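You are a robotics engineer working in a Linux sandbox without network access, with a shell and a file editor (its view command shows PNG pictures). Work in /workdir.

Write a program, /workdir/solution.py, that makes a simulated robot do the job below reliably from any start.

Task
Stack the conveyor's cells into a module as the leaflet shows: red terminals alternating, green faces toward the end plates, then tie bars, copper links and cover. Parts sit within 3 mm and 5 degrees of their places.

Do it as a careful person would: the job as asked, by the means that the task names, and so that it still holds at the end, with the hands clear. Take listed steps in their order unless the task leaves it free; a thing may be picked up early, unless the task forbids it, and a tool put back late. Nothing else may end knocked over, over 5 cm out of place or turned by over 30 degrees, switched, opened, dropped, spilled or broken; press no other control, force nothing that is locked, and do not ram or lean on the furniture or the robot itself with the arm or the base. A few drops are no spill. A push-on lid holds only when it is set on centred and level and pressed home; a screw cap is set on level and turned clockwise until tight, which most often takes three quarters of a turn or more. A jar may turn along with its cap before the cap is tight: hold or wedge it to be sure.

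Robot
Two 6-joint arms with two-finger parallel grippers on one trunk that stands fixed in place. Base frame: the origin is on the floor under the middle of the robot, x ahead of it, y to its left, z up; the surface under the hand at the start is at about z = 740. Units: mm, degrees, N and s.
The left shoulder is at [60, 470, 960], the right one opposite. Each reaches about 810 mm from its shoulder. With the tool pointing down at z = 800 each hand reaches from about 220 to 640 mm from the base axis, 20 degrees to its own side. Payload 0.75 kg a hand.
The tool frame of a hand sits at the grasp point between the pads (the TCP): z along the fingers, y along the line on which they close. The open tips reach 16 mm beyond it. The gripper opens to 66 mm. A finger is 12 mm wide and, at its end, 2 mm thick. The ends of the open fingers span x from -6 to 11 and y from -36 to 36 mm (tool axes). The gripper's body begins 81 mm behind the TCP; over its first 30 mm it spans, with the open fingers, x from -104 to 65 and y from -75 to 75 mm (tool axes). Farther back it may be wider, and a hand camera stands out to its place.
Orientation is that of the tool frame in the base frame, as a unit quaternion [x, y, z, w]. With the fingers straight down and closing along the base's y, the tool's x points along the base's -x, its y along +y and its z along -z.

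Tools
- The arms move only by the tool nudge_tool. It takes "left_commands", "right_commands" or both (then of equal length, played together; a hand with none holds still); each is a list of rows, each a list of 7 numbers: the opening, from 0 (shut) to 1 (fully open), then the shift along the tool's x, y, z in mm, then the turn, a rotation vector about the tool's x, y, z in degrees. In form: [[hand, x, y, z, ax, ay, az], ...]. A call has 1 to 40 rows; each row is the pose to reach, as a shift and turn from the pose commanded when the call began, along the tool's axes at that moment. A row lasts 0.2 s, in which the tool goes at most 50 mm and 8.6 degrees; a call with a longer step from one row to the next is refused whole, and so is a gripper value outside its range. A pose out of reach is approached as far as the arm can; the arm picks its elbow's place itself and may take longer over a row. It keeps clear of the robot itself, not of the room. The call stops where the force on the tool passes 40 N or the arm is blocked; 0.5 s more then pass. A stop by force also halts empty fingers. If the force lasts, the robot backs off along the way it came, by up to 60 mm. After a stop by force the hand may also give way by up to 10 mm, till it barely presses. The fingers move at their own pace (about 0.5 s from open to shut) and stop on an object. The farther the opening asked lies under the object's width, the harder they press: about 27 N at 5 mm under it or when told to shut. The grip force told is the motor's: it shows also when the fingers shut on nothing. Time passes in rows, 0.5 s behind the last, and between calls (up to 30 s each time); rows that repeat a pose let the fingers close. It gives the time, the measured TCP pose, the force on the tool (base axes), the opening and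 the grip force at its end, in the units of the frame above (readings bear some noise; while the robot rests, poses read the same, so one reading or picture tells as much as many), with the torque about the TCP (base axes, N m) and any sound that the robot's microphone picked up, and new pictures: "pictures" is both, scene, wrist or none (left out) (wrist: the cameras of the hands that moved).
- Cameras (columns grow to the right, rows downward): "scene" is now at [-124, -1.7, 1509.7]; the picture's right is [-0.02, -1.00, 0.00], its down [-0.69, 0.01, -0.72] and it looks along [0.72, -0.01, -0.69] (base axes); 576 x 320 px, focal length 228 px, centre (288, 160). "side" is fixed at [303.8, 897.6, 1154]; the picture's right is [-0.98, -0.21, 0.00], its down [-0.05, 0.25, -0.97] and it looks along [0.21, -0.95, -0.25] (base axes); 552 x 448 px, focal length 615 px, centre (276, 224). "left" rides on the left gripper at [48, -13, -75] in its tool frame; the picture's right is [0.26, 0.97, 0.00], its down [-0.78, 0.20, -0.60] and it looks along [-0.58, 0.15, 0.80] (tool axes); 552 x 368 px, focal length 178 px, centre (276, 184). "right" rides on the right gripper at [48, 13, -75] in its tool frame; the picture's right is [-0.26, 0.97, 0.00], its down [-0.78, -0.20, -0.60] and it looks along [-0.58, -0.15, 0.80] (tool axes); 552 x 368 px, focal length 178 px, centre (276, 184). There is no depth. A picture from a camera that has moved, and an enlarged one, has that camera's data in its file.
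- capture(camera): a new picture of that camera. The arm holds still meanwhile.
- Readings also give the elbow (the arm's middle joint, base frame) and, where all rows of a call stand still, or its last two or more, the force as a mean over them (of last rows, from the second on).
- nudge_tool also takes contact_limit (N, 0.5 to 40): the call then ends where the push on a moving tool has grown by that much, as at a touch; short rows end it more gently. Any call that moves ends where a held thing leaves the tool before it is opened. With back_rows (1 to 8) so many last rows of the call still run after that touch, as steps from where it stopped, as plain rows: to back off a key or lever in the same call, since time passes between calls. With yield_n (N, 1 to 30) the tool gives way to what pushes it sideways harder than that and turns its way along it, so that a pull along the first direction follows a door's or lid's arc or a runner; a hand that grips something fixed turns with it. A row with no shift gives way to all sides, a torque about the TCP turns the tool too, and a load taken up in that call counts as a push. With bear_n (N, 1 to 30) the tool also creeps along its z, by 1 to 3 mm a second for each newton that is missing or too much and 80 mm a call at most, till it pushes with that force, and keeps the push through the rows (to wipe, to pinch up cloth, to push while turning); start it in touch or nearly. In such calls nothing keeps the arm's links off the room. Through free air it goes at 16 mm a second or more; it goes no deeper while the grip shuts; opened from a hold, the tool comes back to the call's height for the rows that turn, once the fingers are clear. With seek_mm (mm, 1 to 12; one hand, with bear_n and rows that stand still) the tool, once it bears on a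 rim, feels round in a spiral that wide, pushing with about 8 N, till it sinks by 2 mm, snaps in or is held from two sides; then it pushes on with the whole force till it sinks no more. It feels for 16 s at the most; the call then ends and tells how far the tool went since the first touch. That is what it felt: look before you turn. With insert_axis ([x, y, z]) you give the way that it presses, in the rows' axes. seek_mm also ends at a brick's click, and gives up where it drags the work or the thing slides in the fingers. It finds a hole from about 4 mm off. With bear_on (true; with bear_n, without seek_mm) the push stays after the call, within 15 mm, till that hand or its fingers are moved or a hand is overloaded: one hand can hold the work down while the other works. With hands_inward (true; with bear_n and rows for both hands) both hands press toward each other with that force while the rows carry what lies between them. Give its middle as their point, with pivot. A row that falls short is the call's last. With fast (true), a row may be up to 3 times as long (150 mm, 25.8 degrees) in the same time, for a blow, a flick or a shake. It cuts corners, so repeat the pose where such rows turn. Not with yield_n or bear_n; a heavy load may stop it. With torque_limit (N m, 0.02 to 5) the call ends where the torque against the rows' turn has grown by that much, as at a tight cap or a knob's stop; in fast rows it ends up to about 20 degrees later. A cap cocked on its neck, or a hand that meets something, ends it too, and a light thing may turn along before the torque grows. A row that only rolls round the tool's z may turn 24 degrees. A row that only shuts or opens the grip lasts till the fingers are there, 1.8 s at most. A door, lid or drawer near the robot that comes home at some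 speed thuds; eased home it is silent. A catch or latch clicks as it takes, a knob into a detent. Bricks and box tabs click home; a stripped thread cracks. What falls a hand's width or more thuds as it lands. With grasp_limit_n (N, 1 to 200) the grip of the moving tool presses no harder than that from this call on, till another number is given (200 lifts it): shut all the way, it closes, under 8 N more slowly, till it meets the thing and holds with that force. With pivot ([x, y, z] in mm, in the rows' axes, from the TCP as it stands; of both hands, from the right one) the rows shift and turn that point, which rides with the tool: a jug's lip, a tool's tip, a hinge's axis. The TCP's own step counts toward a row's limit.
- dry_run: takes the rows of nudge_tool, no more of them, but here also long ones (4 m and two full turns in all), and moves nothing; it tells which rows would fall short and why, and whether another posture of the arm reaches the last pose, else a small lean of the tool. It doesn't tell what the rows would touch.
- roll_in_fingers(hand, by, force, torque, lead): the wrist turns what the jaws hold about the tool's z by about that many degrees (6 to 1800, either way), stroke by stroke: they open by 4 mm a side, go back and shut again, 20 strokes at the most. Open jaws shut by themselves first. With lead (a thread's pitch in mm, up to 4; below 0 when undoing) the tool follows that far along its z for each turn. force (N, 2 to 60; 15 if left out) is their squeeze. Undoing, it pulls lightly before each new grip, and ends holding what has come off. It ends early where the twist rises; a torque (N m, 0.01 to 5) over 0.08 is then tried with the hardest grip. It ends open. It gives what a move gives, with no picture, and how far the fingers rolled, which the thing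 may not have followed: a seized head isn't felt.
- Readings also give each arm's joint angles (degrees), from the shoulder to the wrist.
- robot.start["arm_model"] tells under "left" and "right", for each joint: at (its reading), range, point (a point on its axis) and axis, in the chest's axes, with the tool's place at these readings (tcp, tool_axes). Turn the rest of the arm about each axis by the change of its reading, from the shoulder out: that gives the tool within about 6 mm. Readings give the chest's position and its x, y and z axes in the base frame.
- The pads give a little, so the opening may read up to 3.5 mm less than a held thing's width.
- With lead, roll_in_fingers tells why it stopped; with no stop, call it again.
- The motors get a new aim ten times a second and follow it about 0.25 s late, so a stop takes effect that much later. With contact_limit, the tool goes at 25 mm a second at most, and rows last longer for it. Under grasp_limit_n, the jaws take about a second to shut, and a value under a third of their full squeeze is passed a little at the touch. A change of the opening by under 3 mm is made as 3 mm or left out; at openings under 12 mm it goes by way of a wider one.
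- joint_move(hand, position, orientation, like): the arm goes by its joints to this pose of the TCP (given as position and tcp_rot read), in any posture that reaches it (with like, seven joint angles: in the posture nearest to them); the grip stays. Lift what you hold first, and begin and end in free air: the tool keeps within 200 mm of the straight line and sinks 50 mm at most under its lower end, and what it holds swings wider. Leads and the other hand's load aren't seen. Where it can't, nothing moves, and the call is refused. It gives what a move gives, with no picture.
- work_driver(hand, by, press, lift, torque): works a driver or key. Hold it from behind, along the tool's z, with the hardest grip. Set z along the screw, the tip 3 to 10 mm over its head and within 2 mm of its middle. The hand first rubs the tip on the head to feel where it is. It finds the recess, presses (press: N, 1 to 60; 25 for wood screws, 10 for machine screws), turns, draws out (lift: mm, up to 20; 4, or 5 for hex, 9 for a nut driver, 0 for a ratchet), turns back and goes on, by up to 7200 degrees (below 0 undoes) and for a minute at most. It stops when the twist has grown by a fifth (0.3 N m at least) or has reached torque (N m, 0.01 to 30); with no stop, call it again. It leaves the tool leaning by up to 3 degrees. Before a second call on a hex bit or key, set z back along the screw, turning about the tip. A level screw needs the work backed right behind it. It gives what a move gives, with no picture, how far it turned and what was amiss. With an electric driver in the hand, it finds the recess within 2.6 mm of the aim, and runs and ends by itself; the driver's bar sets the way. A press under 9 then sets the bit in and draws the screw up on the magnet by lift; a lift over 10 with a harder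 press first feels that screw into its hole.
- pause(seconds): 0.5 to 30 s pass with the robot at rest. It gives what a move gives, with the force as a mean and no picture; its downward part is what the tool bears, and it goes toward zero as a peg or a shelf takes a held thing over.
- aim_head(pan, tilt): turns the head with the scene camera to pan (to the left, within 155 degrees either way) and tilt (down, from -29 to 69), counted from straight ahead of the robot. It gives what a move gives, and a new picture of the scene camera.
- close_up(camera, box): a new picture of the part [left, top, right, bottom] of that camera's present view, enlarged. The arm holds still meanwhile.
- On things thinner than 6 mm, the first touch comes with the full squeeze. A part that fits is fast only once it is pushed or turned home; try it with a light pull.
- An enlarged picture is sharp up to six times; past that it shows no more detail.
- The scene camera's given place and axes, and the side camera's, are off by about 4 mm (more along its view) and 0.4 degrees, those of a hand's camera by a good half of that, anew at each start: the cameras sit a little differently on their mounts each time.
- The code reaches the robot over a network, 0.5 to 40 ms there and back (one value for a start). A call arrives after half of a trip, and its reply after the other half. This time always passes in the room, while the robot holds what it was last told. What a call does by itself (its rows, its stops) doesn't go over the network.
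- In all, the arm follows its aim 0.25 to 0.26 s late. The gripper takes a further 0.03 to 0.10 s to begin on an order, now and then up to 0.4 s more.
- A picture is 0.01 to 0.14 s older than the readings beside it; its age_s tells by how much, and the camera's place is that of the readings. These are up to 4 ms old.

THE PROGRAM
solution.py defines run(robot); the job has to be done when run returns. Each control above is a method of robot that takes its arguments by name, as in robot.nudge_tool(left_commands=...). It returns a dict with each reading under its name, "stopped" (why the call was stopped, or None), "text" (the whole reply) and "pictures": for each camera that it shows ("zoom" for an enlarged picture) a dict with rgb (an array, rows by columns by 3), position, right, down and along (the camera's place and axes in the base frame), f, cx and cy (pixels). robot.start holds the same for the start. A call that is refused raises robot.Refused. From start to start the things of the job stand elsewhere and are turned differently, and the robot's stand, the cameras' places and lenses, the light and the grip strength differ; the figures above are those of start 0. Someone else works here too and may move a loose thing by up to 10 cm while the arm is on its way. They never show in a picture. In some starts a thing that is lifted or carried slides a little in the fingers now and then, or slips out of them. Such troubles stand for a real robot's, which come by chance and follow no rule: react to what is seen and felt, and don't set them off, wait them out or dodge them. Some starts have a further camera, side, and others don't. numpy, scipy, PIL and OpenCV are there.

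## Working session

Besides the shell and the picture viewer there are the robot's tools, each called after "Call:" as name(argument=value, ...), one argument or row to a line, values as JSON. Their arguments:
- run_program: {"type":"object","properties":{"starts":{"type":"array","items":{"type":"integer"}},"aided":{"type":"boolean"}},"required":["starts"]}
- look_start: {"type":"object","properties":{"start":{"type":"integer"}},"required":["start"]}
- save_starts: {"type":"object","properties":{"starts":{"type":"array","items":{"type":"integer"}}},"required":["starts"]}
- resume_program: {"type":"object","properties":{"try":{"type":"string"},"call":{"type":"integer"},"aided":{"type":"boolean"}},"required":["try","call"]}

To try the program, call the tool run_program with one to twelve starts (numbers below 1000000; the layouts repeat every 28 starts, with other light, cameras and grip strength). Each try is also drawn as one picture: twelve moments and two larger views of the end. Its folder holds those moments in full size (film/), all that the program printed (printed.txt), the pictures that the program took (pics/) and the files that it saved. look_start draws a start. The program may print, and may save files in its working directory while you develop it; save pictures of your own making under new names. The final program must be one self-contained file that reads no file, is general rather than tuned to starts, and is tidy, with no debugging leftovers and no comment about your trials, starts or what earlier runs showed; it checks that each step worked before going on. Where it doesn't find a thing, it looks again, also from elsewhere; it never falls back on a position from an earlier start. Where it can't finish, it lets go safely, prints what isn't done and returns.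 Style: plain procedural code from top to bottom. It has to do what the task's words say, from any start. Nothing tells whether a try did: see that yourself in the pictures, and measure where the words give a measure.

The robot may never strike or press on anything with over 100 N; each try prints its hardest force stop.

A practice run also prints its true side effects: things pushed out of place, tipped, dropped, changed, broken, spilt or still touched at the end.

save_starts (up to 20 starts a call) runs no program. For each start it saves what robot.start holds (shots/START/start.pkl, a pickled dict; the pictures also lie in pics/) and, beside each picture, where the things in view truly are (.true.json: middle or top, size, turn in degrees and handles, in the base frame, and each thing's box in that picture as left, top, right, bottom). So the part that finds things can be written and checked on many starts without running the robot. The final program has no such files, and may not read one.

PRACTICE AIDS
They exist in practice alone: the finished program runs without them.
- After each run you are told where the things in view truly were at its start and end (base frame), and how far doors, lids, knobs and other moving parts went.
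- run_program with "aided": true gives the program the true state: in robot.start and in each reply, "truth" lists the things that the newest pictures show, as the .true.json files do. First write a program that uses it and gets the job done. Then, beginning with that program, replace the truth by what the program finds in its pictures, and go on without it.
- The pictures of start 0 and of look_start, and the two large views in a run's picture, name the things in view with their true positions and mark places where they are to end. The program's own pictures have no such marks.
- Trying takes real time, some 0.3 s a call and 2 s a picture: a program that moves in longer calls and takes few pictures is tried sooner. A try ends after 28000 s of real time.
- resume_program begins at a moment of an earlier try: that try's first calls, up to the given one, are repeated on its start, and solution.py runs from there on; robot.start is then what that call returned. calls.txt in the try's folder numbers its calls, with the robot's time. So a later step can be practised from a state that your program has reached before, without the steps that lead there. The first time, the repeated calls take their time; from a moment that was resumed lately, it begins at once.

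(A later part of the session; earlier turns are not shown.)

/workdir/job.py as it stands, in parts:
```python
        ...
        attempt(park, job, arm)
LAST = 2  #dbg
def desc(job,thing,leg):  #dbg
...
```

```bash
cd /workdir && cat plan.py find.py
```

```text
from move import *
CORNER, GRID, MARGINS = np.array([0, -1100]), (1000, 1900), (1, 6, 18)

def grasps(width, room, low, across=0, leans=45, rolls=(0,), yaws=(0,), shift=0, seats=True):
    """For each hold on a part, with the fingertips down to `low`, the ways to take it. The tool comes to `reach` in the part's frame;
    if that is askew, the part turns in line with the pads as they shut, which gives `hold`. The first way is the straight one."""
    for flip, lean in product((0, 180), np.arange(-leans, leans + 1, 7.5)):
        R = turn(across * Z) @ turn(lean * Y) @ turn(flip * Z) @ DOWN
        touch = shift * X + Z * (low + 6.4 * abs(R[2, 0]) - 4 * R[2, 2])
        hold = pose(touch - R @ (0, 0, 12), R)
        slant = np.degrees(np.arccos(-(R @ MOUNT['left'][:3, 2])[2]))
        cost = (lean / 30) ** 2 + (slant / 50) ** 4 + abs(shift) / 10
        yield [SimpleNamespace(reach=pose(touch, turn((yaw + across) * Z) @ turn(roll * X) @ turn(-across * Z)) @ pose(-touch) @ hold, hold=hold, width=width,
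                               gap=room + (width + 13 * np.sin(np.radians(abs(yaw)))) / np.cos(np.radians(yaw)), seats=seats,
                               cost=cost + (roll / 5) ** 2 + (yaw / 8) ** 2) for roll, yaw in product(rolls, yaws)]

def equip(kind, weight, ease, *sets):
    """Gives a kind its weight in N, how far the fingers open to leave it in its seat, its holds, and those ways to take it
    on which the open fingers do not meet it."""
    kind.weight, kind.ease, kind.holds, kind.grasps = weight, ease, [], []
    for index, ways in enumerate(ways for group in sets for ways in group):
        kind.holds.append(ways[0])
        for way in ways:
            way.index, points = index, apply(way.reach, finger_points(way.gap))[:, None]
            if way is ways[0] or not ((points > kind.body[:, 0] - 0.5) & (points < kind.body[:, 1] + 0.5)).all(2).any():
                kind.grasps.append(way)

ROLLS, YAWS = (0, -5, 5, -10, 10), (0, -10, 10, -20, 20, -30, 30, -40, 40, -50, 50)
equip(CELL, 7.3, 4.5, grasps(26.5, 18, 76, leans=60, rolls=ROLLS, yaws=YAWS[:5]))
equip(PLATE, 4.7, 10, grasps(8, 20, 100, leans=60, yaws=YAWS[:7]), grasps(22, 11.5, 109, 90, 75, yaws=YAWS[:7], seats=False))
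equip(BAR, 1, 9, grasps(16, 12, 3.5, yaws=YAWS[:5]))
equip(LINK, 0.1, 9, grasps(20, 12, 1.2, yaws=YAWS[:3]), grasps(10, 12, 2.4, 90, 30, seats=False))
equip(COVER, 1.5, 14, grasps(18.4, 20, 27, rolls=ROLLS, yaws=YAWS[:7]),
      *(grasps(18.4, 14, 27, leans=52.5, rolls=ROLLS[:1] + ROLLS[3:], yaws=YAWS, shift=shift, seats=False) for shift in (-28, 28)))

def relief(job, things):
    """Height maps of the things and the furniture, one for each of MARGINS by which they are widened."""
    blocks = [(T, box) for T, boxes in [(thing.pose, thing.kind.body) for thing in things] + job.furniture for box in boxes]
    blocks = [apply(T, list(product(*box.T))) for T, box in blocks]
    height = np.full(GRID, TABLE, np.float32)
    for corners in sorted(blocks, key=lambda corners: corners[:, 2].max()):
        cv2.fillConvexPoly(height, cv2.convexHull(np.rint(corners[:, :2] - CORNER)[:, ::-1].astype(np.int32)), corners[:, 2].max())
    return [cv2.dilate(height, np.ones((2 * margin + 1,) * 2)) for margin in MARGINS]

def headroom(height, poses, points):
    """For each pose, how far the points in its frame stay above a height map."""
    room = np.zeros(len(poses))
    for k in range(0, len(poses), 500):
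        x, y, z = (poses[k:k + 500, :3] @ np.c_[points, np.ones(len(points))].T).transpose(1, 0, 2)
        room[k:k + 500] = (z - height[np.clip(x - CORNER[0] + 0.5, 0, GRID[0] - 1).astype(int), np.clip(y - CORNER[1] + 0.5, 0, GRID[1] - 1).astype(int)]).min(1)
    return room

def backed(T, distance):
    """Tool poses drawn back, midway between straight up and along the fingers."""
    return pose(distance * unit(Z - T[..., :3, 2])) @ T

def trouble(arm, poses, gaps, ground):
    """How awkward tool poses are for want of reach and room; infinite where they are impossible."""
    worst = np.maximum(strain(reading_for(arm, poses)), strain(reading_for(arm, lifted(poses, 25))))
    cost = np.where(worst < 0, (np.clip(worst + 14, 0, 14) / 11) ** 2, np.inf)
    for gap in set(gaps):
        fingers = finger_points(gap)
        for points, margin, needed, price in (HAND_POINTS, 1, 5, np.inf), (HAND_POINTS, 2, 15, 1), (fingers, 0, 0.3, np.inf), (fingers, 1, 0.3, 1):
            index = np.flatnonzero((cost < np.inf) & (gaps == gap))
            room = headroom(ground[margin], poses[index], points)
            if price == np.inf:
                room = np.minimum(room, headroom(ground[margin], backed(poses[index], 35), points))
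            cost[index[room < needed]] += price
    return cost

def spots(job, thing, ground):
    """Free places where a thing can be set down for a new grip."""
    lo, hi = job.table
    poses = np.array([job.base.pose @ pose((x, y, 0), turn(yaw * Z)) for x in np.arange(lo[0], hi[0], 20) for y in np.arange(lo[1], hi[1], 30)
                      for yaw in range(0, 360, 30)])
    ends = thing.kind.edges[:, :2].max(0) + 4
    foot = shell([((*-ends, 0), (*ends, 0))], 16)
    local = (inv(job.base.pose) @ poses)[:, :2] @ np.c_[foot, np.ones(len(foot))].T
    on_table, on_floor = ((local.min(2) > lo) & (local.max(2) < hi)).all(1), (np.abs(local - [[0], [15]]).max(2) < (74, 155)).all(1)
    poses = np.concatenate([poses[on_table], lifted(poses[on_floor], FLOOR)])
    poses = poses[headroom(ground[2], poses, foot) > -1]
    if thing.kind is CELL or thing.kind is PLATE:
        poses = np.concatenate([poses, job.lanes[headroom(ground[1], job.lanes, foot) > -30]])
    return poses[np.linalg.norm(poses[:, :2, 3] - thing.pose[:2, 3], axis=1) > 30]

def column(arm, q, low, capped):
    """Readings from q straight up, as far as they go. The shoulder angle stays over `low`; if capped, it does not grow."""
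    foot, path = arm.grip if arm.held else pose(), [q]
    for T in lifted(tool(arm, q), np.arange(12, 330, 12)):
        q = posture(arm, T, low, q[1] if capped else 90)
        if np.linalg.norm((tool(arm, q) @ foot - T @ foot)[:3, 3]) > 12 + len(path):
            break
        path.append(q)

def crossings(arm, a, b):
    """Ways between two readings: two on which the tool turns about the vertical, and the plain one by the joints."""
    shares = np.linspace(0, 1, int(np.abs(b - a).max() / 2) + 8)
    plain = a + np.outer(shares, b - a)
    T = chain(arm.name, plain)
    change = T[-1, :3, :3] @ T[0, :3, :3].T
    yaw = np.degrees(np.arctan2(change[1, 0] - change[0, 1], change[0, 0] + change[1, 1]))
    for yaw in (yaw, yaw - np.copysign(360, yaw)):
        R = turn(np.outer(shares, yaw * Z)) @ turn(np.outer(shares, rotvec(turn(-yaw * Z) @ change))) @ T[0, :3, :3]
        path = joints(arm.name, pose(T[:, :3, 3] + 200 * (R - T[:, :3, :3])[:, :, 2], R))
        if np.abs(np.diff(path, axis=0)).max() < 20 and np.abs(path).max() < 171:
            yield np.clip(path, LOWEST - 3, HIGHEST + 3)
    yield plain

def tucks(arm, q):
    """Ways to swing the tool round the wrist till the shoulder can raise the arm again."""
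    T = chain(arm.name, q)
    wrist = apply(T, (0, 0, -200))
    for side in (-1, 1):
        path = joints(arm.name, pose(wrist, turn(np.outer(np.arange(0, 150, 3), side * Z))) @ pose(-wrist) @ T)
        path = path[:np.argmin(too_heavy(arm, path, load(arm) + 0.7)) + 1]
        if len(path) > 1 and strain(path).max() < 2 and np.abs(np.diff(path, axis=0)).max() < 20:
            yield path

def route(arm, start, end, ground):
    """The lowest way up, over everything and down between two readings: the room that it leaves, and its legs."""
    points = np.vstack([HAND_POINTS, finger_points(arm.gap)[::2]] + ([apply(arm.grip, shell(arm.held.kind.body, 20))] if arm.held else []))
    heavy = too_heavy(arm, np.array([start, end]), load(arm))
    low, tuck = start[1] if heavy[0] else -90, heavy[0] and end[1] < start[1] - 1
    columns = [column(arm, start, low, heavy.any()), column(arm, end, -90, heavy[1]) if tuck else column(arm, end, low, heavy.any())]
    heights, best = [np.maximum.accumulate(tool(arm, path)[:, 2, 3]) for path in columns], (-np.inf, None)
    for level in np.arange(min(h[0] for h in heights), max(h[-1] for h in heights) + 20, 20):
        up, down = (path[:np.searchsorted(h, level - 1) + 1] for path, h in zip(columns, heights))
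        for aside in tucks(arm, up[-1]) if tuck else [up[-1:]]:
            over = next(crossings(arm, aside[-1], down[-1]))
            if over[-1, 1] > over[0, 1] - 1 or not too_heavy(arm, over, load(arm)).any():
                room = headroom(ground[2], tool(arm, np.vstack([aside, over])), points).min()
                if room > best[0] + 1:
                    best = room, [up, aside, over, down[::-1]]
        if best[0] > 22:
            break
    return best

def rate(arm, places, holds, gaps, ground, weight):
    """For each place and hold: the trouble, the shoulder's angle, and the least angle at which a way from there may end."""
    poses = (places[:, None] @ np.array([hold.hold for hold in holds])).reshape(-1, 4, 4)
    q = reading_for(arm, lifted(poses, 10))
    least = np.where(too_heavy(arm, q, weight), q[:, 1] + 2, -99)
    return np.reshape([trouble(arm, poses, np.tile(gaps, len(places)), ground), q[:, 1], least], (3, len(places), -1))

def cheapest(targets, least):
    """For each hold and each of its least angles, the lowest cost among the rated targets with so large an angle."""
    costs = []
    for (cost, angle, _), bounds in zip(targets.transpose(2, 0, 1), least.T):
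        order = np.argsort(-angle)
        costs.append(np.minimum.accumulate(np.r_[np.inf, cost[order]])[np.searchsorted(-angle[order], -bounds)])
    return np.transpose(costs)

def plan(job, thing, seats, things, later=()):
    """The cheapest way of a thing among the things to one of the seats, by up to three stops where it is gripped anew.
    With things that come `later`, it makes a stop before they come.
    Gives the first leg: the whole cost, the arm, the grasp, where the thing goes, and whether that is its seat."""
    ground = relief(job, apart_from(things, thing))
    coming = relief(job, apart_from(things, thing) + later) if later else ground
    ways, holds, weight, starts = thing.kind.grasps, thing.kind.holds, thing.kind.weight, []
    prices, gaps = np.transpose([(hold.cost, hold.gap) for hold in holds])
    for arm in job.arms:
        if arm.held is thing:
            starts = [(arm, arm.grasp, 0, arm.q, inv(arm.grip))]
            break
        reaches = thing.pose @ np.array([way.reach for way in ways])
        costs = trouble(arm, reaches, np.array([way.gap for way in ways]), ground)
        costs += 6 * (headroom(ground[0], reaches @ np.linalg.inv([way.hold for way in ways]), shell(thing.kind.body, 25)) < -35)
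        costs += [4 + way.cost + 2 * thing.failures.count((arm.name, way.index)) for way in ways]
        starts += [(arm, way, cost, q, way.hold) for way, cost, q in zip(ways, costs, reading_for(arm, reaches)) if cost < np.inf]

    def first_leg(places, targets, last):
        legs = []
        for arm, way, cost, q, hold in starts:
            total, angle, _ = targets[arm is job.arms[1]][:, :, way.index]
            total = cost + (total + q[1] / 30 + 14 * (angle < q[1] + 2) if too_heavy(arm, q, weight) else total)
            legs += [(total[k], arm, way, q, hold, places[k]) for k in np.argsort(total)[:12:4] if total[k] < np.inf]
        for cost, arm, way, q, hold, place in sorted(legs, key=lambda leg: leg[0])[:40]:
            laden = SimpleNamespace(**{**vars(arm), 'held': thing, 'grip': inv(hold), 'gap': way.width})
            if route(laden, q, reading_for(arm, lifted(place, 25) @ hold), ground)[0] > 8:
                return SimpleNamespace(cost=cost, arm=arm, grasp=way, goal=place, last=last)
        return SimpleNamespace(cost=np.inf)
    seating = [rate(arm, seats, holds, [hold.width + thing.kind.ease for hold in holds], coming, weight) for arm in job.arms]
    for rated in seating:
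        rated[0] = 1.5 * rated[0] + np.where([hold.seats for hold in holds], prices, np.inf)
    best = SimpleNamespace(cost=np.inf) if later else first_leg(seats, seating, True)
    if best.cost > 9 and starts and len(stops := spots(job, thing, coming)):
        there, targets = [rate(arm, stops, holds, gaps, coming, weight) for arm in job.arms], seating
        for _ in range(3):
            rest = np.min([(rated[0] + 4 + prices + cheapest(aims, rated[2])).min(1) for rated, aims in zip(there, targets)], 0)
            onward = [np.stack([rated[0] + rest[:, None], *rated[1:]]) for rated in there]
            targets = [np.concatenate(both, 1) for both in zip(seating, onward)]
        best = min(best, first_leg(stops, onward, False), key=lambda leg: leg.cost)
    return best

def travel(job, arm, T, high=90):
    """Takes the hand and what it holds up, over everything and down to T."""
    if arm.adrift and not arm.held:
        glide(job, arm, lifted(tool(arm), 40))
        jump(job, arm, arm.q)
    low = arm.q[1] if too_heavy(arm, arm.q, load(arm)) and reading_for(arm, T)[1] > arm.q[1] - 4 else -90
    room, legs = route(arm, arm.q, posture(arm, T, low, max(low, high)), relief(job, apart_from(job.things, arm.held)))
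    print('  travel', arm.name, round(room, 0), legs and np.array([legs[0][0], legs[2][0], legs[2][-1], legs[3][-1]])[:, [1, 2, 4]].round().tolist(), legs and 'TUCK' * (len(legs[1]) > 1))  #dbg
    need(room > -5, 'there is no free way for the hand')
    follow(job, arm, legs, 200)

def park_pose(arm):
    return pose((200, -740 * SIDE[arm.name], 1080), DOWN)

def park(job, arm):
    if not arm.parked:
        arm.offset = pose()
        travel(job, arm, park_pose(arm))
        arm.parked = True

def make_room(job, arm):
    """Gets the other arm out of the way."""
    park(job, *apart_from(job.arms, arm))
from hand import *
PARTS = ((CELL, 8), (PLATE, 2), (COVER, 1), (BAR, 2), (LINK, 7))
VIEWS = [(0, 0, 0, 220), (60, 25, 0, 200), (120, 10, 20, 200), (60, 0, -20, 180), (0, 35, 0, 260), (-60, 10, 20, 200), (-120, 20, -20, 200), (-60, 0, 0, 260)]

def view_from(job, arm, middle, yaw, lean, roll, height):
    """Takes the hand to where its camera looks down on a point."""
    out = unit((middle - shoulder(arm.name)) * [1, 1, 0])
    R = turn(lean * np.cross(out, Z) + roll * out) @ turn((yaw + np.degrees(np.arctan2(out[1], out[0]))) * Z) @ DOWN
    ray = R @ (-0.3, 0, 1)
    T = pose(middle + ray * (max(middle[2] + height, TABLE + 260) - middle[2]) / ray[2] - R @ MOUNT[arm.name][:3, 3], R)
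    T[2, 3] = max(T[2, 3], TABLE + 205)
    poses = pose(np.outer(np.arange(0, 200, 8), -out)) @ T
    easy = strain(reading_for(arm, poses)) < -4
    need(easy.any(), 'the viewpoint is out of reach')
    make_room(job, arm)
    travel(job, arm, poses[easy.argmax()])

def calibrate(job, arm, things, origin):
    """Finds the arm's errors from pictures of things whose places are known. Tells whether enough of them served."""
    model, sights = group(things, origin), []
    corners = apply(origin, model.edges[::10, :3])

    def misses(error):
        return np.concatenate([error / ERRORS] + [root @ difference(seen, camera(arm, q, error)) for q, seen, root in sights])
    for view in VIEWS:
        if not attempt(view_from, job, arm, np.r_[corners[:, :2].mean(0), np.median(corners[:, 2])], *view):
            continue
        pic = wrist_picture(job, arm, corners, 30)
        fitted, share, information = best_fit([pic], model, origin, doubt(pic, origin), solids(apart_from(job.things, *things)))
        print(' ', arm.name, round(share, 2), difference(fitted, origin).round(1))  #dbg
        if share > 0.5:
            A = lever(origin[:3, 3] - pic['pose'][:3, 3])
            cov = np.linalg.inv(A.T @ information @ A + 1e-4 * np.eye(6)) + spread(0.3, 0.1)
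            sights.append((arm.q, origin @ inv(fitted) @ pic['pose'], np.linalg.cholesky(np.linalg.inv(cov)).T))
            result = least_squares(misses, arm.error, loss='soft_l1', f_scale=2)
            arm.error, arm.spread = result.x, np.linalg.inv(result.jac.T @ result.jac)
    print(arm.error.round(2), misses(arm.error)[15:].std())  #dbg
    return len(sights) >= 3

def overview(job):
    return scene_pictures(job, apply(job.base.pose, [(0, 390, 100), (50, 0, 20), (30, -400, 0)]), 850)

def work_area(job):
    return job.base.pose[:2, 3] - (260, 700), job.base.pose[:2, 3] + (380, 700)

def mark_green(job, pics):
    """Takes the two cells whose sides have shown the most green for the green ones."""
    for cell, pic in product(loose(job, CELL), pics):
        points, eye = apply(cell.pose, list(product((-50, -25, 0, 25, 50), [14], (55, 65, 74)))), pic['pose'][:3, 3]
        if unit(eye - points[0]) @ cell.pose[:3, 1] > 0.25:
            cell.olive = max(cell.olive, (colour_at([pic], points, COLOURS.index('olive')) * ~hidden(eye, points, solids(job.things))).mean())
    cells = sorted((thing for thing in job.things + job.lost if thing.kind is CELL), key=lambda cell: -cell.olive)
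    for rank, cell in enumerate(cells):
        cell.green = rank < 2 and cell.olive > 0.3
    job.greens = sum(cell.green for cell in cells)

def survey(job, pan, tilt):
    """Finds the fixture and the parts by the scene camera. Tells whether it saw the fixture and the conveyor's cells."""
    job.scene = {**as_picture(job.robot.aim_head(pan=pan, tilt=tilt)['pictures']['scene']), 'doubt': spread(5, 0.4)}
    job.things, job.lost = detect([job.scene], BASE, TABLE, ((150, -800), (900, 600)), 1), []
    if not job.things:
        return False
    base = job.base = job.things[0]
    pics = scene_pictures(job, [base.pose[:3, 3] + (0, 15, 20)], 450)
    T = best_fit(pics, BASE, base.pose, doubt(pics[0], base.pose))[0]
    base.pose, base.fixed = upright(T, TABLE), True
    job.scene.update(pose=base.pose @ inv(T) @ job.scene['pose'], doubt=spread(1, 0.08))
    pics = overview(job)
    for kind, count in PARTS:
        found = detect(pics, kind, BELT if kind is CELL else TABLE, work_area(job), count, job.things)
        print(kind.name, len(found))  #dbg
        job.things += found
        job.lost += [part(kind, base.pose @ pose((200, -100, 0))) for _ in range(count - len(found))]
    if len(loose(job, CELL)) < 5:
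        return False
    mark_green(job, pics)
    furnish(job, loose(job, CELL))
    return True

def furnish(job, cells):
    """Marks out the conveyor, the leaflet behind the parts, and the free table top."""
    frame = job.base.pose
    belt = apply(inv(frame), np.vstack([outline(cell) for cell in cells]))
    parts = apply(inv(frame), np.vstack([outline(thing) for thing in job.things if thing.kind is not CELL]))
    back = max(parts[parts[:, 1] > -200, 0].max(), 230)
    leaflet = [((back + 10 + x, -220, 0), (back + 40 + x, 320, 1.5 * x)) for x in range(0, 200, 10)]
    job.conveyor = np.array([belt.min(0) - (45, 32, 50), np.r_[belt.max(0)[:2] + (45, 60), belt[:, 2].min() + 20]])
    job.furniture = [(frame, np.array([job.conveyor] + leaflet))]
    job.lanes = np.array([cell.pose @ pose(rotation=turn(yaw * Z)) for cell in cells for yaw in (0, 180)])
    xs = np.arange(-112, -300, -3)
    uv = np.rint(project(job.scene, apply(frame, list(product(xs, range(-300, 101, 20), [0]))))).astype(int).clip(0, 2 * job.scene['centre'].astype(int))
    shade = np.median(job.scene['smooth'][uv[:, 1], uv[:, 0]].sum(1).reshape(len(xs), -1), 1)
    job.table = np.array([(xs[(shade[2:] - shade[:-2]).argmin()] + 12, parts[:, 1].min()), (back, parts[:, 1].max())])
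    print('table', job.table.round().tolist(), 'green', [round(float(cell.olive), 2) for cell in cells])  #dbg

def recognise(job, pics):
    """Gives the lost parts the places at which the pictures show new things of their kinds."""
    for (kind, _), level in product(PARTS, (TABLE, BELT, TABLE + FLOOR, TABLE + FLOOR + 95)):
        count = sum(thing.kind is kind for thing in job.lost)
        for new in detect(pics, kind, level, work_area(job), count + 1, job.things) if count else ():
            lost = [thing for thing in job.lost if thing.kind is kind]
            if lost and abs(level_under(job, new.pose) - level) < 5:
                thing = min(lost, key=lambda thing: np.linalg.norm(thing.pose[:2, 3] - new.pose[:2, 3]))
                print('FOUND', kind.name, new.pose[:3, 3], round(new.merit, 2), difference(new.pose, thing.pose))  #dbg
                thing.pose, job.things, job.lost = new.pose, job.things + [thing], apart_from(job.lost, thing)
    mark_green(job, pics)

def search(job):
    """Looks for lost parts and for the green faces: by the scene camera, then by the hands' cameras from several sides."""
    job.searched = True
    for arm in job.arms:
        attempt(park, job, arm)
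    recognise(job, overview(job))
    places = apply(job.base.pose, list(product((200, -100), (-350, -100, 150, 400), [0])))
    hint = job.lost[0].pose[:3, 3] if job.lost else job.lanes[:, :3, 3].mean(0)
    for view, middle in product(VIEWS[::2], sorted(places, key=lambda place: np.linalg.norm(place - hint))):
        arm = min(job.arms, key=lambda arm: np.linalg.norm(shoulder(arm.name) - middle))
        if (job.lost or job.greens < 2) and attempt(view_from, job, arm, middle, *view[:3], 300):
            recognise(job, [wrist_picture(job, arm, middle[None], 600)])
```

```bash
cd /workdir && cat hand.py; head -140 job.py; cat harness.py
```

```text
from plan import *

def level_under(job, T):
    """The height of what carries a part at this place: the conveyor, the stack, the fixture's floor, the cover's glass or the table."""
    x, y, _ = apply(inv(job.base.pose), T[:3, 3])
    if ((job.conveyor[0, :2] < (x, y)) & ((x, y) < job.conveyor[1, :2])).all():
        return BELT
    if abs(x) < 75 and -PLATE_Y - 9 < y < (min(len(job.stack), 10) - 5) * PITCH:
        return TABLE + FLOOR + 95
    on_glass = any((np.abs(apply(inv(cover.pose), T[:3, 3])[:2]) < COVER.body[-1, 1, :2]).all() for cover in loose(job, COVER))
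    return TABLE + FLOOR * (on_glass or abs(x) < 75 and -145 < y < 175)

def loose(job, kind):
    return [thing for thing in job.things if thing.kind is kind and not thing.fixed]

def lose(job, thing):
    print('LOST', thing.kind.name, thing.pose[:3, 3])  #dbg
    job.things, job.lost, job.searched = apart_from(job.things, thing), apart_from(job.lost, thing) + [thing], False

def sight(job, arm, thing):
    """Measures a loose thing by the hand's camera. Tells whether it was found."""
    pic = wrist_picture(job, arm, outline(thing), 35)
    T, share, _ = best_fit([pic], thing.kind, thing.pose, doubt(pic, thing.pose) + spread((3, 3, 1), 0.3, 3), solids(apart_from(job.things, thing)))
    print('  sight', round(share, 2), difference(T, thing.pose))  #dbg
    if share > thing.kind.share:
        thing.pose = upright(T, T[2, 3])
    return share > thing.kind.share

def play_in_grip(arm, *sizes):
    """Covariance of a held thing's pose, from how far it may shift along the tool's axes and turn about them at the pads."""
    T = tool(arm)
    A = lever(arm.held.pose[:3, 3] - apply(T, (0, 0, 12))) @ np.kron(np.eye(2), T[:3, :3])
    return A @ np.diag(np.square(sizes)) @ A.T

def sight_held(job, arm, pic):
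    """Measures how the held thing lies in the fingers; if that agrees with how it was gripped, both count. Tells whether it was found."""
    thing, gripped = arm.held, tool(arm) @ arm.gripped
    cov, others = play_in_grip(arm, 2, 1, 2, 0.3, 2.5, 1.2), solids(apart_from(job.things, thing))
    T, share, information = best_fit([pic], thing.kind, gripped, cov, others)
    if share < 0.72:
        wide = play_in_grip(arm, 6, 2, 6, 1, 12, 4)
        wider = best_fit([pic], thing.kind, thing.pose, wide, others, 12)
        if wider[1] > share + 0.03:
            (T, share, information), cov = wider, wide
    if share < 0.8 * thing.kind.share:
        print('  held not seen', round(share, 2), arm.gap)  #dbg
        return False
    kept = play_in_grip(arm, 0.8, 1.5, 0.8, 0.4, 0.4, 1.8)
    miss, precision = difference(T, gripped), np.linalg.inv(2 * np.linalg.inv(information + np.linalg.inv(cov)) + kept)
    print('  held', round(share, 2), difference(inv(tool(arm)) @ T, arm.gripped), np.sqrt(np.diag(np.linalg.inv(information + np.linalg.inv(cov)))), round(miss @ precision @ miss), arm.gap)  #dbg
    if miss @ precision @ miss < 20:
        T = moved(gripped, kept @ precision @ miss)
    else:
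        arm.gripped = inv(tool(arm)) @ T
    thing.pose, arm.grip = T, inv(tool(arm)) @ T
    return True

def sight_module(job, arm, mates, points):
    """Finds the module by the hand's camera, which corrects the arm's place, and then each of the mates in it."""
    pic, fixed = wrist_picture(job, arm, points, 25), [thing for thing in job.things if thing.fixed]
    origin = job.base.pose
    T, share, information = best_fit([pic], group(fixed, origin), origin, doubt(pic, origin), solids(apart_from(job.things, *fixed)))
    print('  module', round(share, 2), difference(T, origin), np.sqrt(np.diag(np.linalg.inv(information + np.linalg.inv(doubt(pic, origin))))))  #dbg
    if share > 0.4:
        pic['pose'], arm.offset = origin @ inv(T) @ pic['pose'], origin @ inv(T) @ arm.offset
        note(job, job.reply)
    for mate in mates:
        T, share, _ = fit([pic], mate.kind, mate.pose, spread((0.5, 0.5, 0.2), 0.3), solids(apart_from(job.things, mate)))
        print('  mate', round(share, 2), difference(T, mate.pose))  #dbg
        if share > 0.4:
            mate.pose = T
    return pic

def sink(job, arm, depth):
    """Lowers the tool by the shoulder alone, which keeps it best in line. Tells how far it fell short."""
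    height, step = tool(arm)[2, 3], np.eye(6)[1] * depth / -slopes(arm)[2, 1]
    path = centres(arm, arm.q + np.outer((0.3, 0.6, 1, 1, 1), step))
    send(job, arm, path + np.outer((1, 1, 1, 1, 0), np.sign(step) * PLAY))
    print('  sink', round(depth, 1), round(height - tool(arm)[2, 3], 1))  #dbg
    return depth - height + tool(arm)[2, 3]

def lower(job, arm, goal):
    """Brings the held thing down till it stands. Tells whether that is at the goal's height."""
    glide(job, arm, lifted(goal, 5) @ inv(arm.grip))
    hunt(job, arm, lifted(goal, 4) @ inv(arm.grip), goal[:3, 3], (5, 5, 2, 1, 1, 3), 4)
    for _ in range(4):
        above = arm.held.pose[2, 3] - goal[2, 3]
        if sink(job, arm, np.clip(above, 1, 12) + 3) > 1.5 and arm.held.pose[2, 3] - goal[2, 3] < 4:
            break
    print('  set', difference(arm.held.pose, goal))  #dbg
    return arm.held.pose[2, 3] - goal[2, 3] < 7

def let_go(job, arm, gap, distance):
    arm.held = None
    set_gap(job, arm, gap)
    glide(job, arm, lifted(tool(arm), 20), backed(lifted(tool(arm), 20), distance), speed=80, learn=False)

def give_up(job, arm):
    """Stands the hand's thing on whatever is below, unless it has slipped out already, and leaves it to be looked for."""
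    thing = arm.held
    lose(job, thing)
    if not slipped(arm):
        attempt(lower, job, arm, upright(thing.pose, level_under(job, thing.pose)))
    let_go(job, arm, arm.grasp.width + thing.kind.ease, 30)

def take(job, arm, thing, grasp):
    """Grips a thing and lifts it a little."""
    arm.opening, expected = grasp.gap / 66, thing.pose
    travel(job, arm, backed(thing.pose @ grasp.reach, 50))
    if not sight(job, arm, thing):
        lose(job, thing)
        raise Mishap(f'the {thing.kind.name} is no longer there')
    need((np.abs(difference(thing.pose, expected)) < 10).all(), f'the {thing.kind.name} stands otherwise than thought')
    goal = thing.pose @ grasp.reach
    tips = apply(goal, (0, 0, 12))
    try:
        glide(job, arm, backed(goal, 25), backed(goal, 4))
        hunt(job, arm, backed(goal, 4), tips, (1.5, 1.5, 3, 1.5, 1.5, 1.5), 6)
        need(hunt(job, arm, goal, tips, (1.5, 1.5, 0.8, 1.5, 1.5, 1.5)) < 5, 'something is in the way of the fingers')
    except Mishap:
        lose(job, thing)
        glide(job, arm, backed(tool(arm), 50), learn=False)
        raise
    set_gap(job, arm, 0)
    miss = difference(inv(tool(arm)) @ thing.pose @ grasp.reach, pose())
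    print('  gap', arm.gap, job.reply[arm.name + '_finger_force'], miss)  #dbg
    arm.held, arm.grasp, arm.source = thing, grasp, thing.pose
    arm.grip = arm.gripped = moved(pose(), miss * (1, 0, 1, 0, 1, 0)) @ inv(grasp.hold)
    need(not slipped(arm), 'the fingers have shut on nothing')
    glide(job, arm, lifted(tool(arm), 25), speed=60)
    if not sight_held(job, arm, wrist_picture(job, arm, outline(thing))):
        give_up(job, arm)
        raise Mishap(f'the {thing.kind.name} does not lie rightly in the fingers')

def set_down(job, arm, goal):
    """Stands the held thing on a free spot. A spot that proves to be taken is shunned from then on."""
    thing = arm.held
    travel(job, arm, lifted(goal, 20) @ inv(arm.grip))
    sight_held(job, arm, wrist_picture(job, arm, outline(thing)))
    if not lower(job, arm, goal):
        job.furniture.append((goal, np.array([((-10, -10, 0), (10, 10, thing.pose[2, 3] - goal[2, 3]))])))
        glide(job, arm, lifted(tool(arm), 20), learn=False)
        raise Mishap('the spot is taken')
    thing.pose, thing.moved = upright(thing.pose, goal[2, 3]), True
    let_go(job, arm, arm.grasp.gap, 30)

def mated(slot, seat, play):
    """A seat that follows the pins, studs or lugs of its mates as they were last seen, but for the play on them."""
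    if not slot.mates:
        return seat
    a, b = np.array([apply(mate.pose @ inv(mate.home), point) for mate, point in zip(slot.mates, slot.points)])
    swing = np.cross(unit(slot.points[1] - slot.points[0]), unit(b - a))[2]
    shift = ((a + b) / 2 - np.mean(slot.points, 0))[:2]
    return moved(seat, np.r_[shift - np.clip(shift, -play, play), 0, 0, 0, np.degrees(swing)])

def inspect(job, arm, things):
    """Measures parts that stand in the module against the fixture, or against the full stack. Tells whether the first was found."""
    origin, fixed = job.base.pose, [job.base] + (job.stack if len(job.stack) >= 10 else [])
    pic = wrist_picture(job, arm, np.vstack([outline(job.base), outline(things[0])]), 5)
    T, share, information = best_fit([pic], group(fixed, origin), origin, doubt(pic, origin), solids(apart_from(job.things, *fixed)))
    pic['pose'], shares = origin @ inv(T) @ pic['pose'], []
    print('  base', round(share, 2), difference(T, origin), np.sqrt(np.diag(np.linalg.inv(information + np.linalg.inv(doubt(pic, T))))))  #dbg
    for thing in things:
        T, share, _ = best_fit([pic], thing.kind, thing.pose, spread((1.5, 1.5, 0.1), 0.05, 1), solids(apart_from(job.things, thing)))
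        print('  RESULT' if thing is things[0] else '    other', thing.kind.name, round(share, 2), difference(T, thing.home)[[0, 1, 5]])  #dbg
        shares.append(share)
        if share > 0.45:
            thing.pose = T
    return shares[0] > 0.45

def insert(job, arm, slot, seat):
    """Brings the held thing over its seat, lowers it till it has entered, centres it there and leaves it."""
    thing, along = arm.held, job.base.pose[:3, 1]
    side, depth = 4 * along * (thing.kind is CELL), min(slot.entry - 2, 7)

    def goal(rise, shift=0, play=0):
        return pose(rise * Z + shift) @ mated(slot, seat, play) @ inv(arm.grip)

    def above(rise):
        return (tool(arm) - goal(rise))[2, 3]

    def poised(T):
        """The pose from which the shoulder alone lowers the tool to T."""
        need(strain(reading_for(arm, T)) < 4, f'as the {thing.kind.name} lies in the fingers, its seat is out of reach')
        return tool(arm, reading_for(arm, T) + np.eye(6)[1] * 2 / slopes(arm)[2, 1])

    def look():
        points = [outline(thing), apply(seat, thing.kind.edges[::5, :3])] + [outline(job.base)] * (len(job.stack) < 2)
        pic = sight_module(job, arm, slot.mates, np.vstack(points))
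        need(sight_held(job, arm, pic), f'the {thing.kind.name} is not seen in the fingers')

    def higher_end():
        ends = np.outer((-1, 1), X) * thing.kind.boxes[0, 1, 0]
        return (apply(thing.pose, ends) - apply(seat, ends))[:, 2].max()

    def ceiling(margin):
        q = reading_for(arm, goal(slot.entry + 2))
        return q[1] - margin if too_heavy(arm, q, load(arm)) else 90

    def enter():
        mouth = seat[:3, 3] + slot.entry * Z
        for _ in range(3):
            aim = poised(goal(slot.entry, side))
            before = reading_for(arm, aim)
            hunt(job, arm, aim, mouth, slot.tolerance, 8)
            look()
            if np.linalg.norm(difference(poised(goal(slot.entry, side)), tool(arm, before))[:3]) < 1.5:
                break
        hunt(job, arm, poised(goal(slot.entry, side)), mouth, slot.tolerance)
        print('  before', difference(thing.pose, lifted(mated(slot, seat, 0), slot.entry)), arm.q)  #dbg
        sink(job, arm, above(slot.entry - depth))
        if thing.kind is PLATE:
            look()
        print('  entered', difference(thing.pose, lifted(mated(slot, seat, 0), slot.entry)), higher_end() - slot.entry)  #dbg
        return above(slot.entry) < -0.5 * depth and (thing.kind is not PLATE or higher_end() < slot.entry - 2.5)

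    def centre():
        if above(0) > 5:
            glide(job, arm, goal(2.5), speed=40, learn=False)
        for _ in range(3):
            hunt(job, arm, poised(goal(0, play=0.6)), seat[:3, 3], slot.centring, 5)
            sink(job, arm, above(0) + 2.5)
            look()
            miss = difference(thing.pose, mated(slot, seat, 0.6))
            print('  down', miss)  #dbg
            if np.linalg.norm(miss[:2] / slot.centring[:2]) < 2.2:
                break
        return higher_end() < 4
    travel(job, arm, goal(slot.entry + 14, slot.aside * along), ceiling(2))
    look()
    glide(job, arm, goal(slot.entry + 14, side), goal(slot.entry + 4, side), high=ceiling(0.7))
    for _ in range(6):
        if enter() and centre():
            thing.pose = thing.home = min(slot.homes, key=lambda home: np.abs(home - seat).sum())
            return let_go(job, arm, arm.grasp.width + thing.kind.ease, 90)
        glide(job, arm, goal(slot.entry + 4, side), speed=40, learn=False)
    raise Mishap(f'the {thing.kind.name} does not go in')
from find import *

def tilted(home, angle):
    """A cell leaning away from its neighbour on its far edge, which leaves room for the finger between them."""
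    edge = home[:3, 3] + 13.25 * Y
    return pose(edge - 0.4 * Y, turn(-angle * X)) @ pose(-edge) @ home

def slots(job):
    """The module's places in the leaflet's order. A part is let go at one of the `seats` and comes to rest at one of the `homes`."""
    def slot(kind, place, yaw, entry, tolerance, centring, aside=0, holders=(), half=0, green=False):
        homes = [pose(place, turn(angle * Z)) for angle in ([yaw] if kind is CELL else [yaw, yaw + 180])]
        seats = [tilted(homes[0], angle) for angle in (8.5, 11)] if kind is CELL else homes
        return SimpleNamespace(kind=kind, homes=job.base.pose @ homes, seats=job.base.pose @ seats, entry=entry, tolerance=tolerance, centring=centring,
                               aside=aside, green=green, holders=holders, points=apply(job.base.pose @ homes[0], [(-half, 0, 15), (half, 0, 15)]))
    plates = [slot(PLATE, (0, side * PLATE_Y, FLOOR), 0, 39.4, (1, 0.4, 1.2, 0.6, 0.6, 0.3), (0.6, 1.5, 1.5, 1.5, 1, 1), 12 * side) for side in (-1, 1)]
    cells = [slot(CELL, (0, (k - 3.5) * PITCH, FLOOR), 0 if k % 2 else 180, 13.2, (0.4, 1.5, 1.2, 1, 0.5, 0.6), (1, 0.45, 1.5, 1, 1, 0.5), 14, green=k in (0, 7))
             for k in range(8)]
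    bars = [slot(BAR, (x, 0, FLOOR + DECK), 90, 16, (0.4, 0.4, 1.2, 0.4, 1, 0.25), (0.6, 0.6, 1.5, 0.6, 1.5, 0.4), holders=(0, 9), half=PLATE_Y) for x in (26, -26)]
    links = [slot(LINK, (-56 if k % 2 else 56, (k - 3) * PITCH, FLOOR + 95.3), 90, 8.5, (0.5, 0.5, 1.2, 2, 2, 1.5), (0.55, 0.55, 1.5, 2, 2, 1.5),
                  holders=(k + 1, k + 2), half=PITCH / 2) for k in (6, 4, 2, 0, 5, 3, 1)]
    cover = slot(COVER, (0, 0, FLOOR + DECK), 90, 9.5, (0.4, 0.4, 1.2, 0.4, 0.6, 0.25), (0.6, 0.6, 1.5, 0.6, 1, 0.4), holders=(0, 9), half=PLATE_Y)
    return [plates[0], *cells, plates[1], *bars, *links, cover]

def finished(job):
    """The cells and plates that are still to come, in their places."""
    return [part(slot.kind, slot.homes[0]) for slot in job.slots[len(job.stack):10]]

def obstacle(boxes, T):
    return part(SimpleNamespace(body=np.array(boxes)), T)

def carry(job, thing, leg, slot):
    """Carries out a planned leg. A part that comes to its seat joins the stack if it is then seen to be in its place."""
    arm = leg.arm
    print('PLAN', desc(job, thing, leg), thing.kind.name, thing.pose[:3, 3])  #dbg
    make_room(job, arm)
    take(job, arm, thing, leg.grasp)
    if not leg.last:
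        return set_down(job, arm, leg.goal)
    insert(job, arm, slot, leg.goal)
    if not inspect(job, arm, [thing] + (job.stack[:-4:-1] if len(job.stack) < 10 else slot.mates)):
        lose(job, thing)
        raise Mishap(f'the {thing.kind.name} is not seen in its place')
    miss, thing.moved = difference(thing.pose, thing.home), True
    need(np.hypot(*miss[:2]) < 2.6 and abs(miss[5]) < 4 or thing.kind is CELL or len(thing.failures) > 1, f'the {thing.kind.name} is off its place')
    thing.fixed = True
    job.stack.append(thing)

def put_aside(job, arm):
    """Empties a hand: on a free spot, else where its thing was taken from, else right below."""
    if arm.held and not slipped(arm):
        leg = plan(job, arm.held, next(slot.seats for slot in job.slots[len(job.stack):] if slot.kind is arm.held.kind), job.things, [job.base])
        if leg.cost < np.inf:
            attempt(set_down, job, arm, leg.goal)
    if arm.held and not slipped(arm):
        attempt(set_down, job, arm, arm.source)
    if arm.held:
        attempt(give_up, job, arm)

def transfer(job, thing, leg, slot=None):
    """Tries a leg. After a mishap it empties the hand and looks for what is lost."""
    if not attempt(carry, job, thing, leg, slot):
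        print('FAILED')  #dbg
        thing.failures.append((leg.arm.name, leg.grasp.index))
        put_aside(job, leg.arm)
    leg.arm.offset = pose()
    if not job.searched:
        search(job)

def clear_way(job, leg, thing):
    """Moves a link out of the place where a leg ends. Tells whether there was one."""
    room = obstacle(thing.kind.body + [[-22], [22]], leg.goal)
    for link in loose(job, LINK):
        if headroom(relief(job, [room])[0], link.pose[None], LINK.edges[:, :3])[0] < -20:
            shift = plan(job, link, job.slots[-2].seats, job.things, [room] + finished(job))
            if shift.cost < np.inf:
                transfer(job, link, shift)
                return True
    return False

def prepare(job):
    """Brings forward the parts that the stack of cells would shut off, and keeps the table before it free."""
    front = obstacle([((-300, -100, 0), (100, 200, 5))], job.base.pose)
    for slot in job.slots[9], job.slots[10], job.slots[12], job.slots[-1]:
        stack = finished(job)[:8 if slot.kind is PLATE else 9]
        for thing in loose(job, slot.kind):
            for _ in range(4):
                waiting = plan(job, thing, slot.seats, apart_from(job.things, *loose(job, CELL)) + stack).cost
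                leg = plan(job, thing, slot.seats, job.things, stack + [front]) if waiting > 9 and not job.lost else None
                print('  prepare', thing.kind.name, round(waiting, 1), leg and round(leg.cost, 1))  #dbg
                if leg is None or leg.cost > waiting - 1 or leg.cost == np.inf:
                    break
                transfer(job, thing, leg)

def choose(job, slot):
    """The loose parts that suit a slot, with their first legs, as far as needed to find an easy one. Parts under way come first."""
    front, choices = job.base.pose[:2, 3] - (150, 0), []
    for thing in sorted(loose(job, slot.kind), key=lambda thing: (not thing.moved, np.linalg.norm(thing.pose[:2, 3] - front))):
        if thing.green == slot.green and not (choices and choices[-1][1].cost < 12):
            choices.append((thing, plan(job, thing, slot.seats, job.things)))
    return choices

def fill(job, slot):
    """Brings the part that is easiest to fetch to a slot, trying anew after mishaps. Tells whether it is seated."""
    slot.mates, count = [job.stack[k] for k in slot.holders], len(job.stack)
    for _ in range(14):
        if not job.searched or not any(thing.green == slot.green for thing in loose(job, slot.kind)):
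            search(job)
        choices = choose(job, slot)
        if not choices or slot.kind is CELL and job.greens < 2:
            return False
        thing, leg = min(choices, key=lambda choice: choice[1].cost)
        if leg.cost > 12 and slot.kind is not LINK:
            easier = plan(job, thing, slot.seats, apart_from(job.things, *loose(job, LINK)))
            if easier.cost < leg.cost - 2 and clear_way(job, easier, thing):
                continue
        if leg.cost == np.inf:
            print('NO PLAN', thing.kind.name, thing.pose[:3, 3])  #dbg
            return False
        transfer(job, thing, leg, slot)
        if len(job.stack) > count:
            return True
    return False

def get_ready(job):
    """Clears the view, finds the parts and measures the arms against them."""
    for arm in job.arms:
        jump(job, arm, arm.q - (0, 10, -4, 0, 0, 0))
        arm.parked = jump(job, arm, reading_for(arm, park_pose(arm)))
        attempt(park, job, arm)
    need(any(survey(job, pan, tilt) for pan, tilt in ((-14, 48), (10, 44), (-38, 44))), 'the fixture and the cells are not seen')
    cells, job.slots = loose(job, CELL), slots(job)
    job.searched = not job.lost and job.greens == 2
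    mark(job, 'seen')  #dbg
    if LAST < 0: return  #dbg
    marks = [(cells, pose(np.mean([cell.pose[:3, 3] for cell in cells], 0))), ([job.base], job.base.pose)]
    for arm, order in zip(job.arms, (marks, marks[::-1])):
        need(any(calibrate(job, arm, *mark) for mark in order), f'the {arm.name} camera does not show enough')

def build(job):
    """Fills the slots in their order."""
import sys, pickle, traceback, base64, zlib, io, time
np.set_printoptions(suppress=True, linewidth=200, precision=2)
KINDS = {k.name: k for k in (BASE, CELL, PLATE, BAR, LINK, COVER)}
LOG, PICS, MARKS, JOBS = [], [], {}, []
class Counted:
    def __init__(s, robot, calls): s.r, s.calls, s.Refused, s.start, s.time, s.wall, s.t0 = robot, calls, robot.Refused, robot.start, 0, {}, time.time()
    def __getattr__(s, name):
        def call(**kw):
            s.calls += 1
            t0 = time.time()
            reply = getattr(s.r, name)(**kw)
            s.wall[name] = s.wall.get(name, 0) + time.time() - t0
            s.time = reply.get('time_s', s.time)
            extra = [l for l in reply.get('text', '').splitlines() if not l.startswith(('time_s', 'left_', 'right_', 'chest', 'head pan', 'left joints', 'right joints', 'stops so'))]
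            if extra and 'time_s' in reply: print('   >>', s.calls, name, ' | '.join(extra)[:400])
            return reply
        return call
class Pk(pickle.Pickler):
    def persistent_id(s, o):
        if isinstance(o, Counted): return 'robot'
        if isinstance(o, SimpleNamespace) and KINDS.get(getattr(o, 'name', None)) is o: return o.name
        if isinstance(o, np.ndarray) and o.ndim == 3 and o.size > 50000: return 'none'
class Unpk(pickle.Unpickler):
    def persistent_load(s, i): return ROBOT if i == 'robot' else KINDS.get(i)
def mark(job, label):
    b = io.BytesIO(); Pk(b).dump(job)
    while label in MARKS: label += "'"
    MARKS[label] = (ROBOT.calls, b.getvalue()); JOBS[:] = [job]
    print('== %s call %d t %.0f wall %.0f cpu %.0f' % (label, ROBOT.calls, ROBOT.time, time.time() - ROBOT.t0, time.process_time()), {k: round(v) for k, v in ROBOT.wall.items()})
def keep(tag, pic, **more):
    PICS.append(dict(tag=tag, call=ROBOT.calls, **{k: v for k, v in pic.items() if k not in ('smooth', 'maps', 'rgb', 'mask')}, **more,
                     png=cv2.imencode('.jpg', pic['rgb'], [1, 95])[1], maskpng=cv2.imencode('.png', pic['mask'].astype(np.uint8))[1] if 'mask' in pic else None))
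real_run = run
def one_thread():
    import ctypes, os
    print('env', {k: v for k, v in os.environ.items() if 'THREAD' in k}, cv2.getNumThreads(), os.cpu_count())
        lib = ctypes.CDLL(path)
        for name in ('scipy_openblas_set_num_threads64_', 'scipy_openblas_set_num_threads'):
            if hasattr(lib, name): print(name, getattr(lib, name.replace('set', 'get'))()); getattr(lib, name)(1)
    cv2.setNumThreads(1)
def run(robot):
    global ROBOT
    ROBOT = Counted(robot, RESUME[0] if RESUME else 0)
    out, sys.stdout = sys.stdout, open('out.txt', 'w', buffering=1)
    try:
        try: one_thread()
        except Exception as e: print(e)
        if RESUME: go_on(Unpk(io.BytesIO(zlib.decompress(base64.b64decode(RESUME[1])))).load())
        else: real_run(ROBOT)
    except Exception:
        traceback.print_exc(file=sys.stdout); out.write('EXC ' + traceback.format_exc().splitlines()[-1][:150] + '\n')
    finally:
        if JOBS: mark(JOBS[0], 'end')
        sys.stdout.close(); sys.stdout = out
        pickle.dump(MARKS, open('marks.pkl', 'wb')); pickle.dump((LOG, PICS), open('log.pkl', 'wb'))
```

```bash
cd /workdir && sed -i 's/^LAST = 2  #dbg/LAST = 20  #dbg/' job.py && ./mk && python3 lint.py; nproc; cat dry.py; cp -r bak5 /dev/null 2>&1; mkdir -p bak7 && cp vis.py models.py arm.py see.py move.py plan.py hand.py find.py job.py harness.py bak7/
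```

```text
undefined ROBOT in persistent_load
undefined ROBOT in mark
undefined ROBOT in keep
undefined ROBOT in run
unused []
unused local persistent_id {'s'}
unused local persistent_load {'s'}
2
"""dry run of go_on on surveyed states: dry.py starts..."""
import sys, os
from offline import *
import job as J, find as F, contextlib
def state(s):
    for pre,label in (('025','seen'),('024','s0'),('022','end')):
        if os.path.exists('runs/%s_start%s'%(pre,s)):
            if pre=='024' and os.path.exists('runs/022_start%s'%s): continue
            job=load_job('runs/%s_start%s'%(pre,s),label); break
    for t in job.things:
        t.failures=[]; t.moved=False; t.green=bool(t.green)
        if t.kind is CELL: t.pose[2,3]=BELT
    job.robot=SimpleNamespace(Refused=KeyboardInterrupt); job.lost=[]; job.searched=True; job.greens=2; job.slots=slots(job); job.stack=[]
    job.conveyor=job.furniture[0][1][0]
    if pre=='022': job.table[0,0]=-193
    for a in job.arms: a.strength=11.0; a.error=np.zeros(15)
    return job
def take(job,arm,thing,grasp): job.cur=thing
def set_down(job,arm,goal): job.cur.pose=goal; job.cur.moved=True
def insert(job,arm,slot,seat): job.cur.pose=job.cur.home=min(slot.homes, key=lambda home: np.abs(home - seat).sum())
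J.take,J.set_down,J.insert,J.park,J.make_room,J.inspect,J.search=take,set_down,insert,lambda *a:None,lambda *a:None,lambda *a:True,lambda *a:None
J.LAST=20
if __name__=='__main__':
  for s in sys.argv[1:]:
    job=state(s)
    t0=time.time(); buf=io.StringIO()
    with contextlib.redirect_stdout(buf): J.go_on(job)
    open('tmp/dry%s.txt'%s,'w').write(buf.getvalue()); out=[]; n_=0
    for l in buf.getvalue().splitlines():
        if l.startswith('PLAN'):
            n_+=1; w=l.split(); n='C' if 'cell' in l else 'P' if 'plate' in l else 'B' if 'bar' in l else 'K' if 'link' in l else 'V'
            if n in 'CP' and (int(w[2][1:])>7 and '(' not in l or int(w[2][1:])>13) or n not in 'CP' and ('(' in l or int(w[2][1:])>9): out.append(n+':'+' '.join(w[1:5]))
        elif l.startswith(('NO','Not')): out.append(l[:60])
    print('**',s,'%.0fs'%(time.time()-t0),len(job.stack),'legs',n_,' | '.join(out),flush=True)
cp: cannot overwrite non-directory '/dev/null' with directory 'bak5'
```

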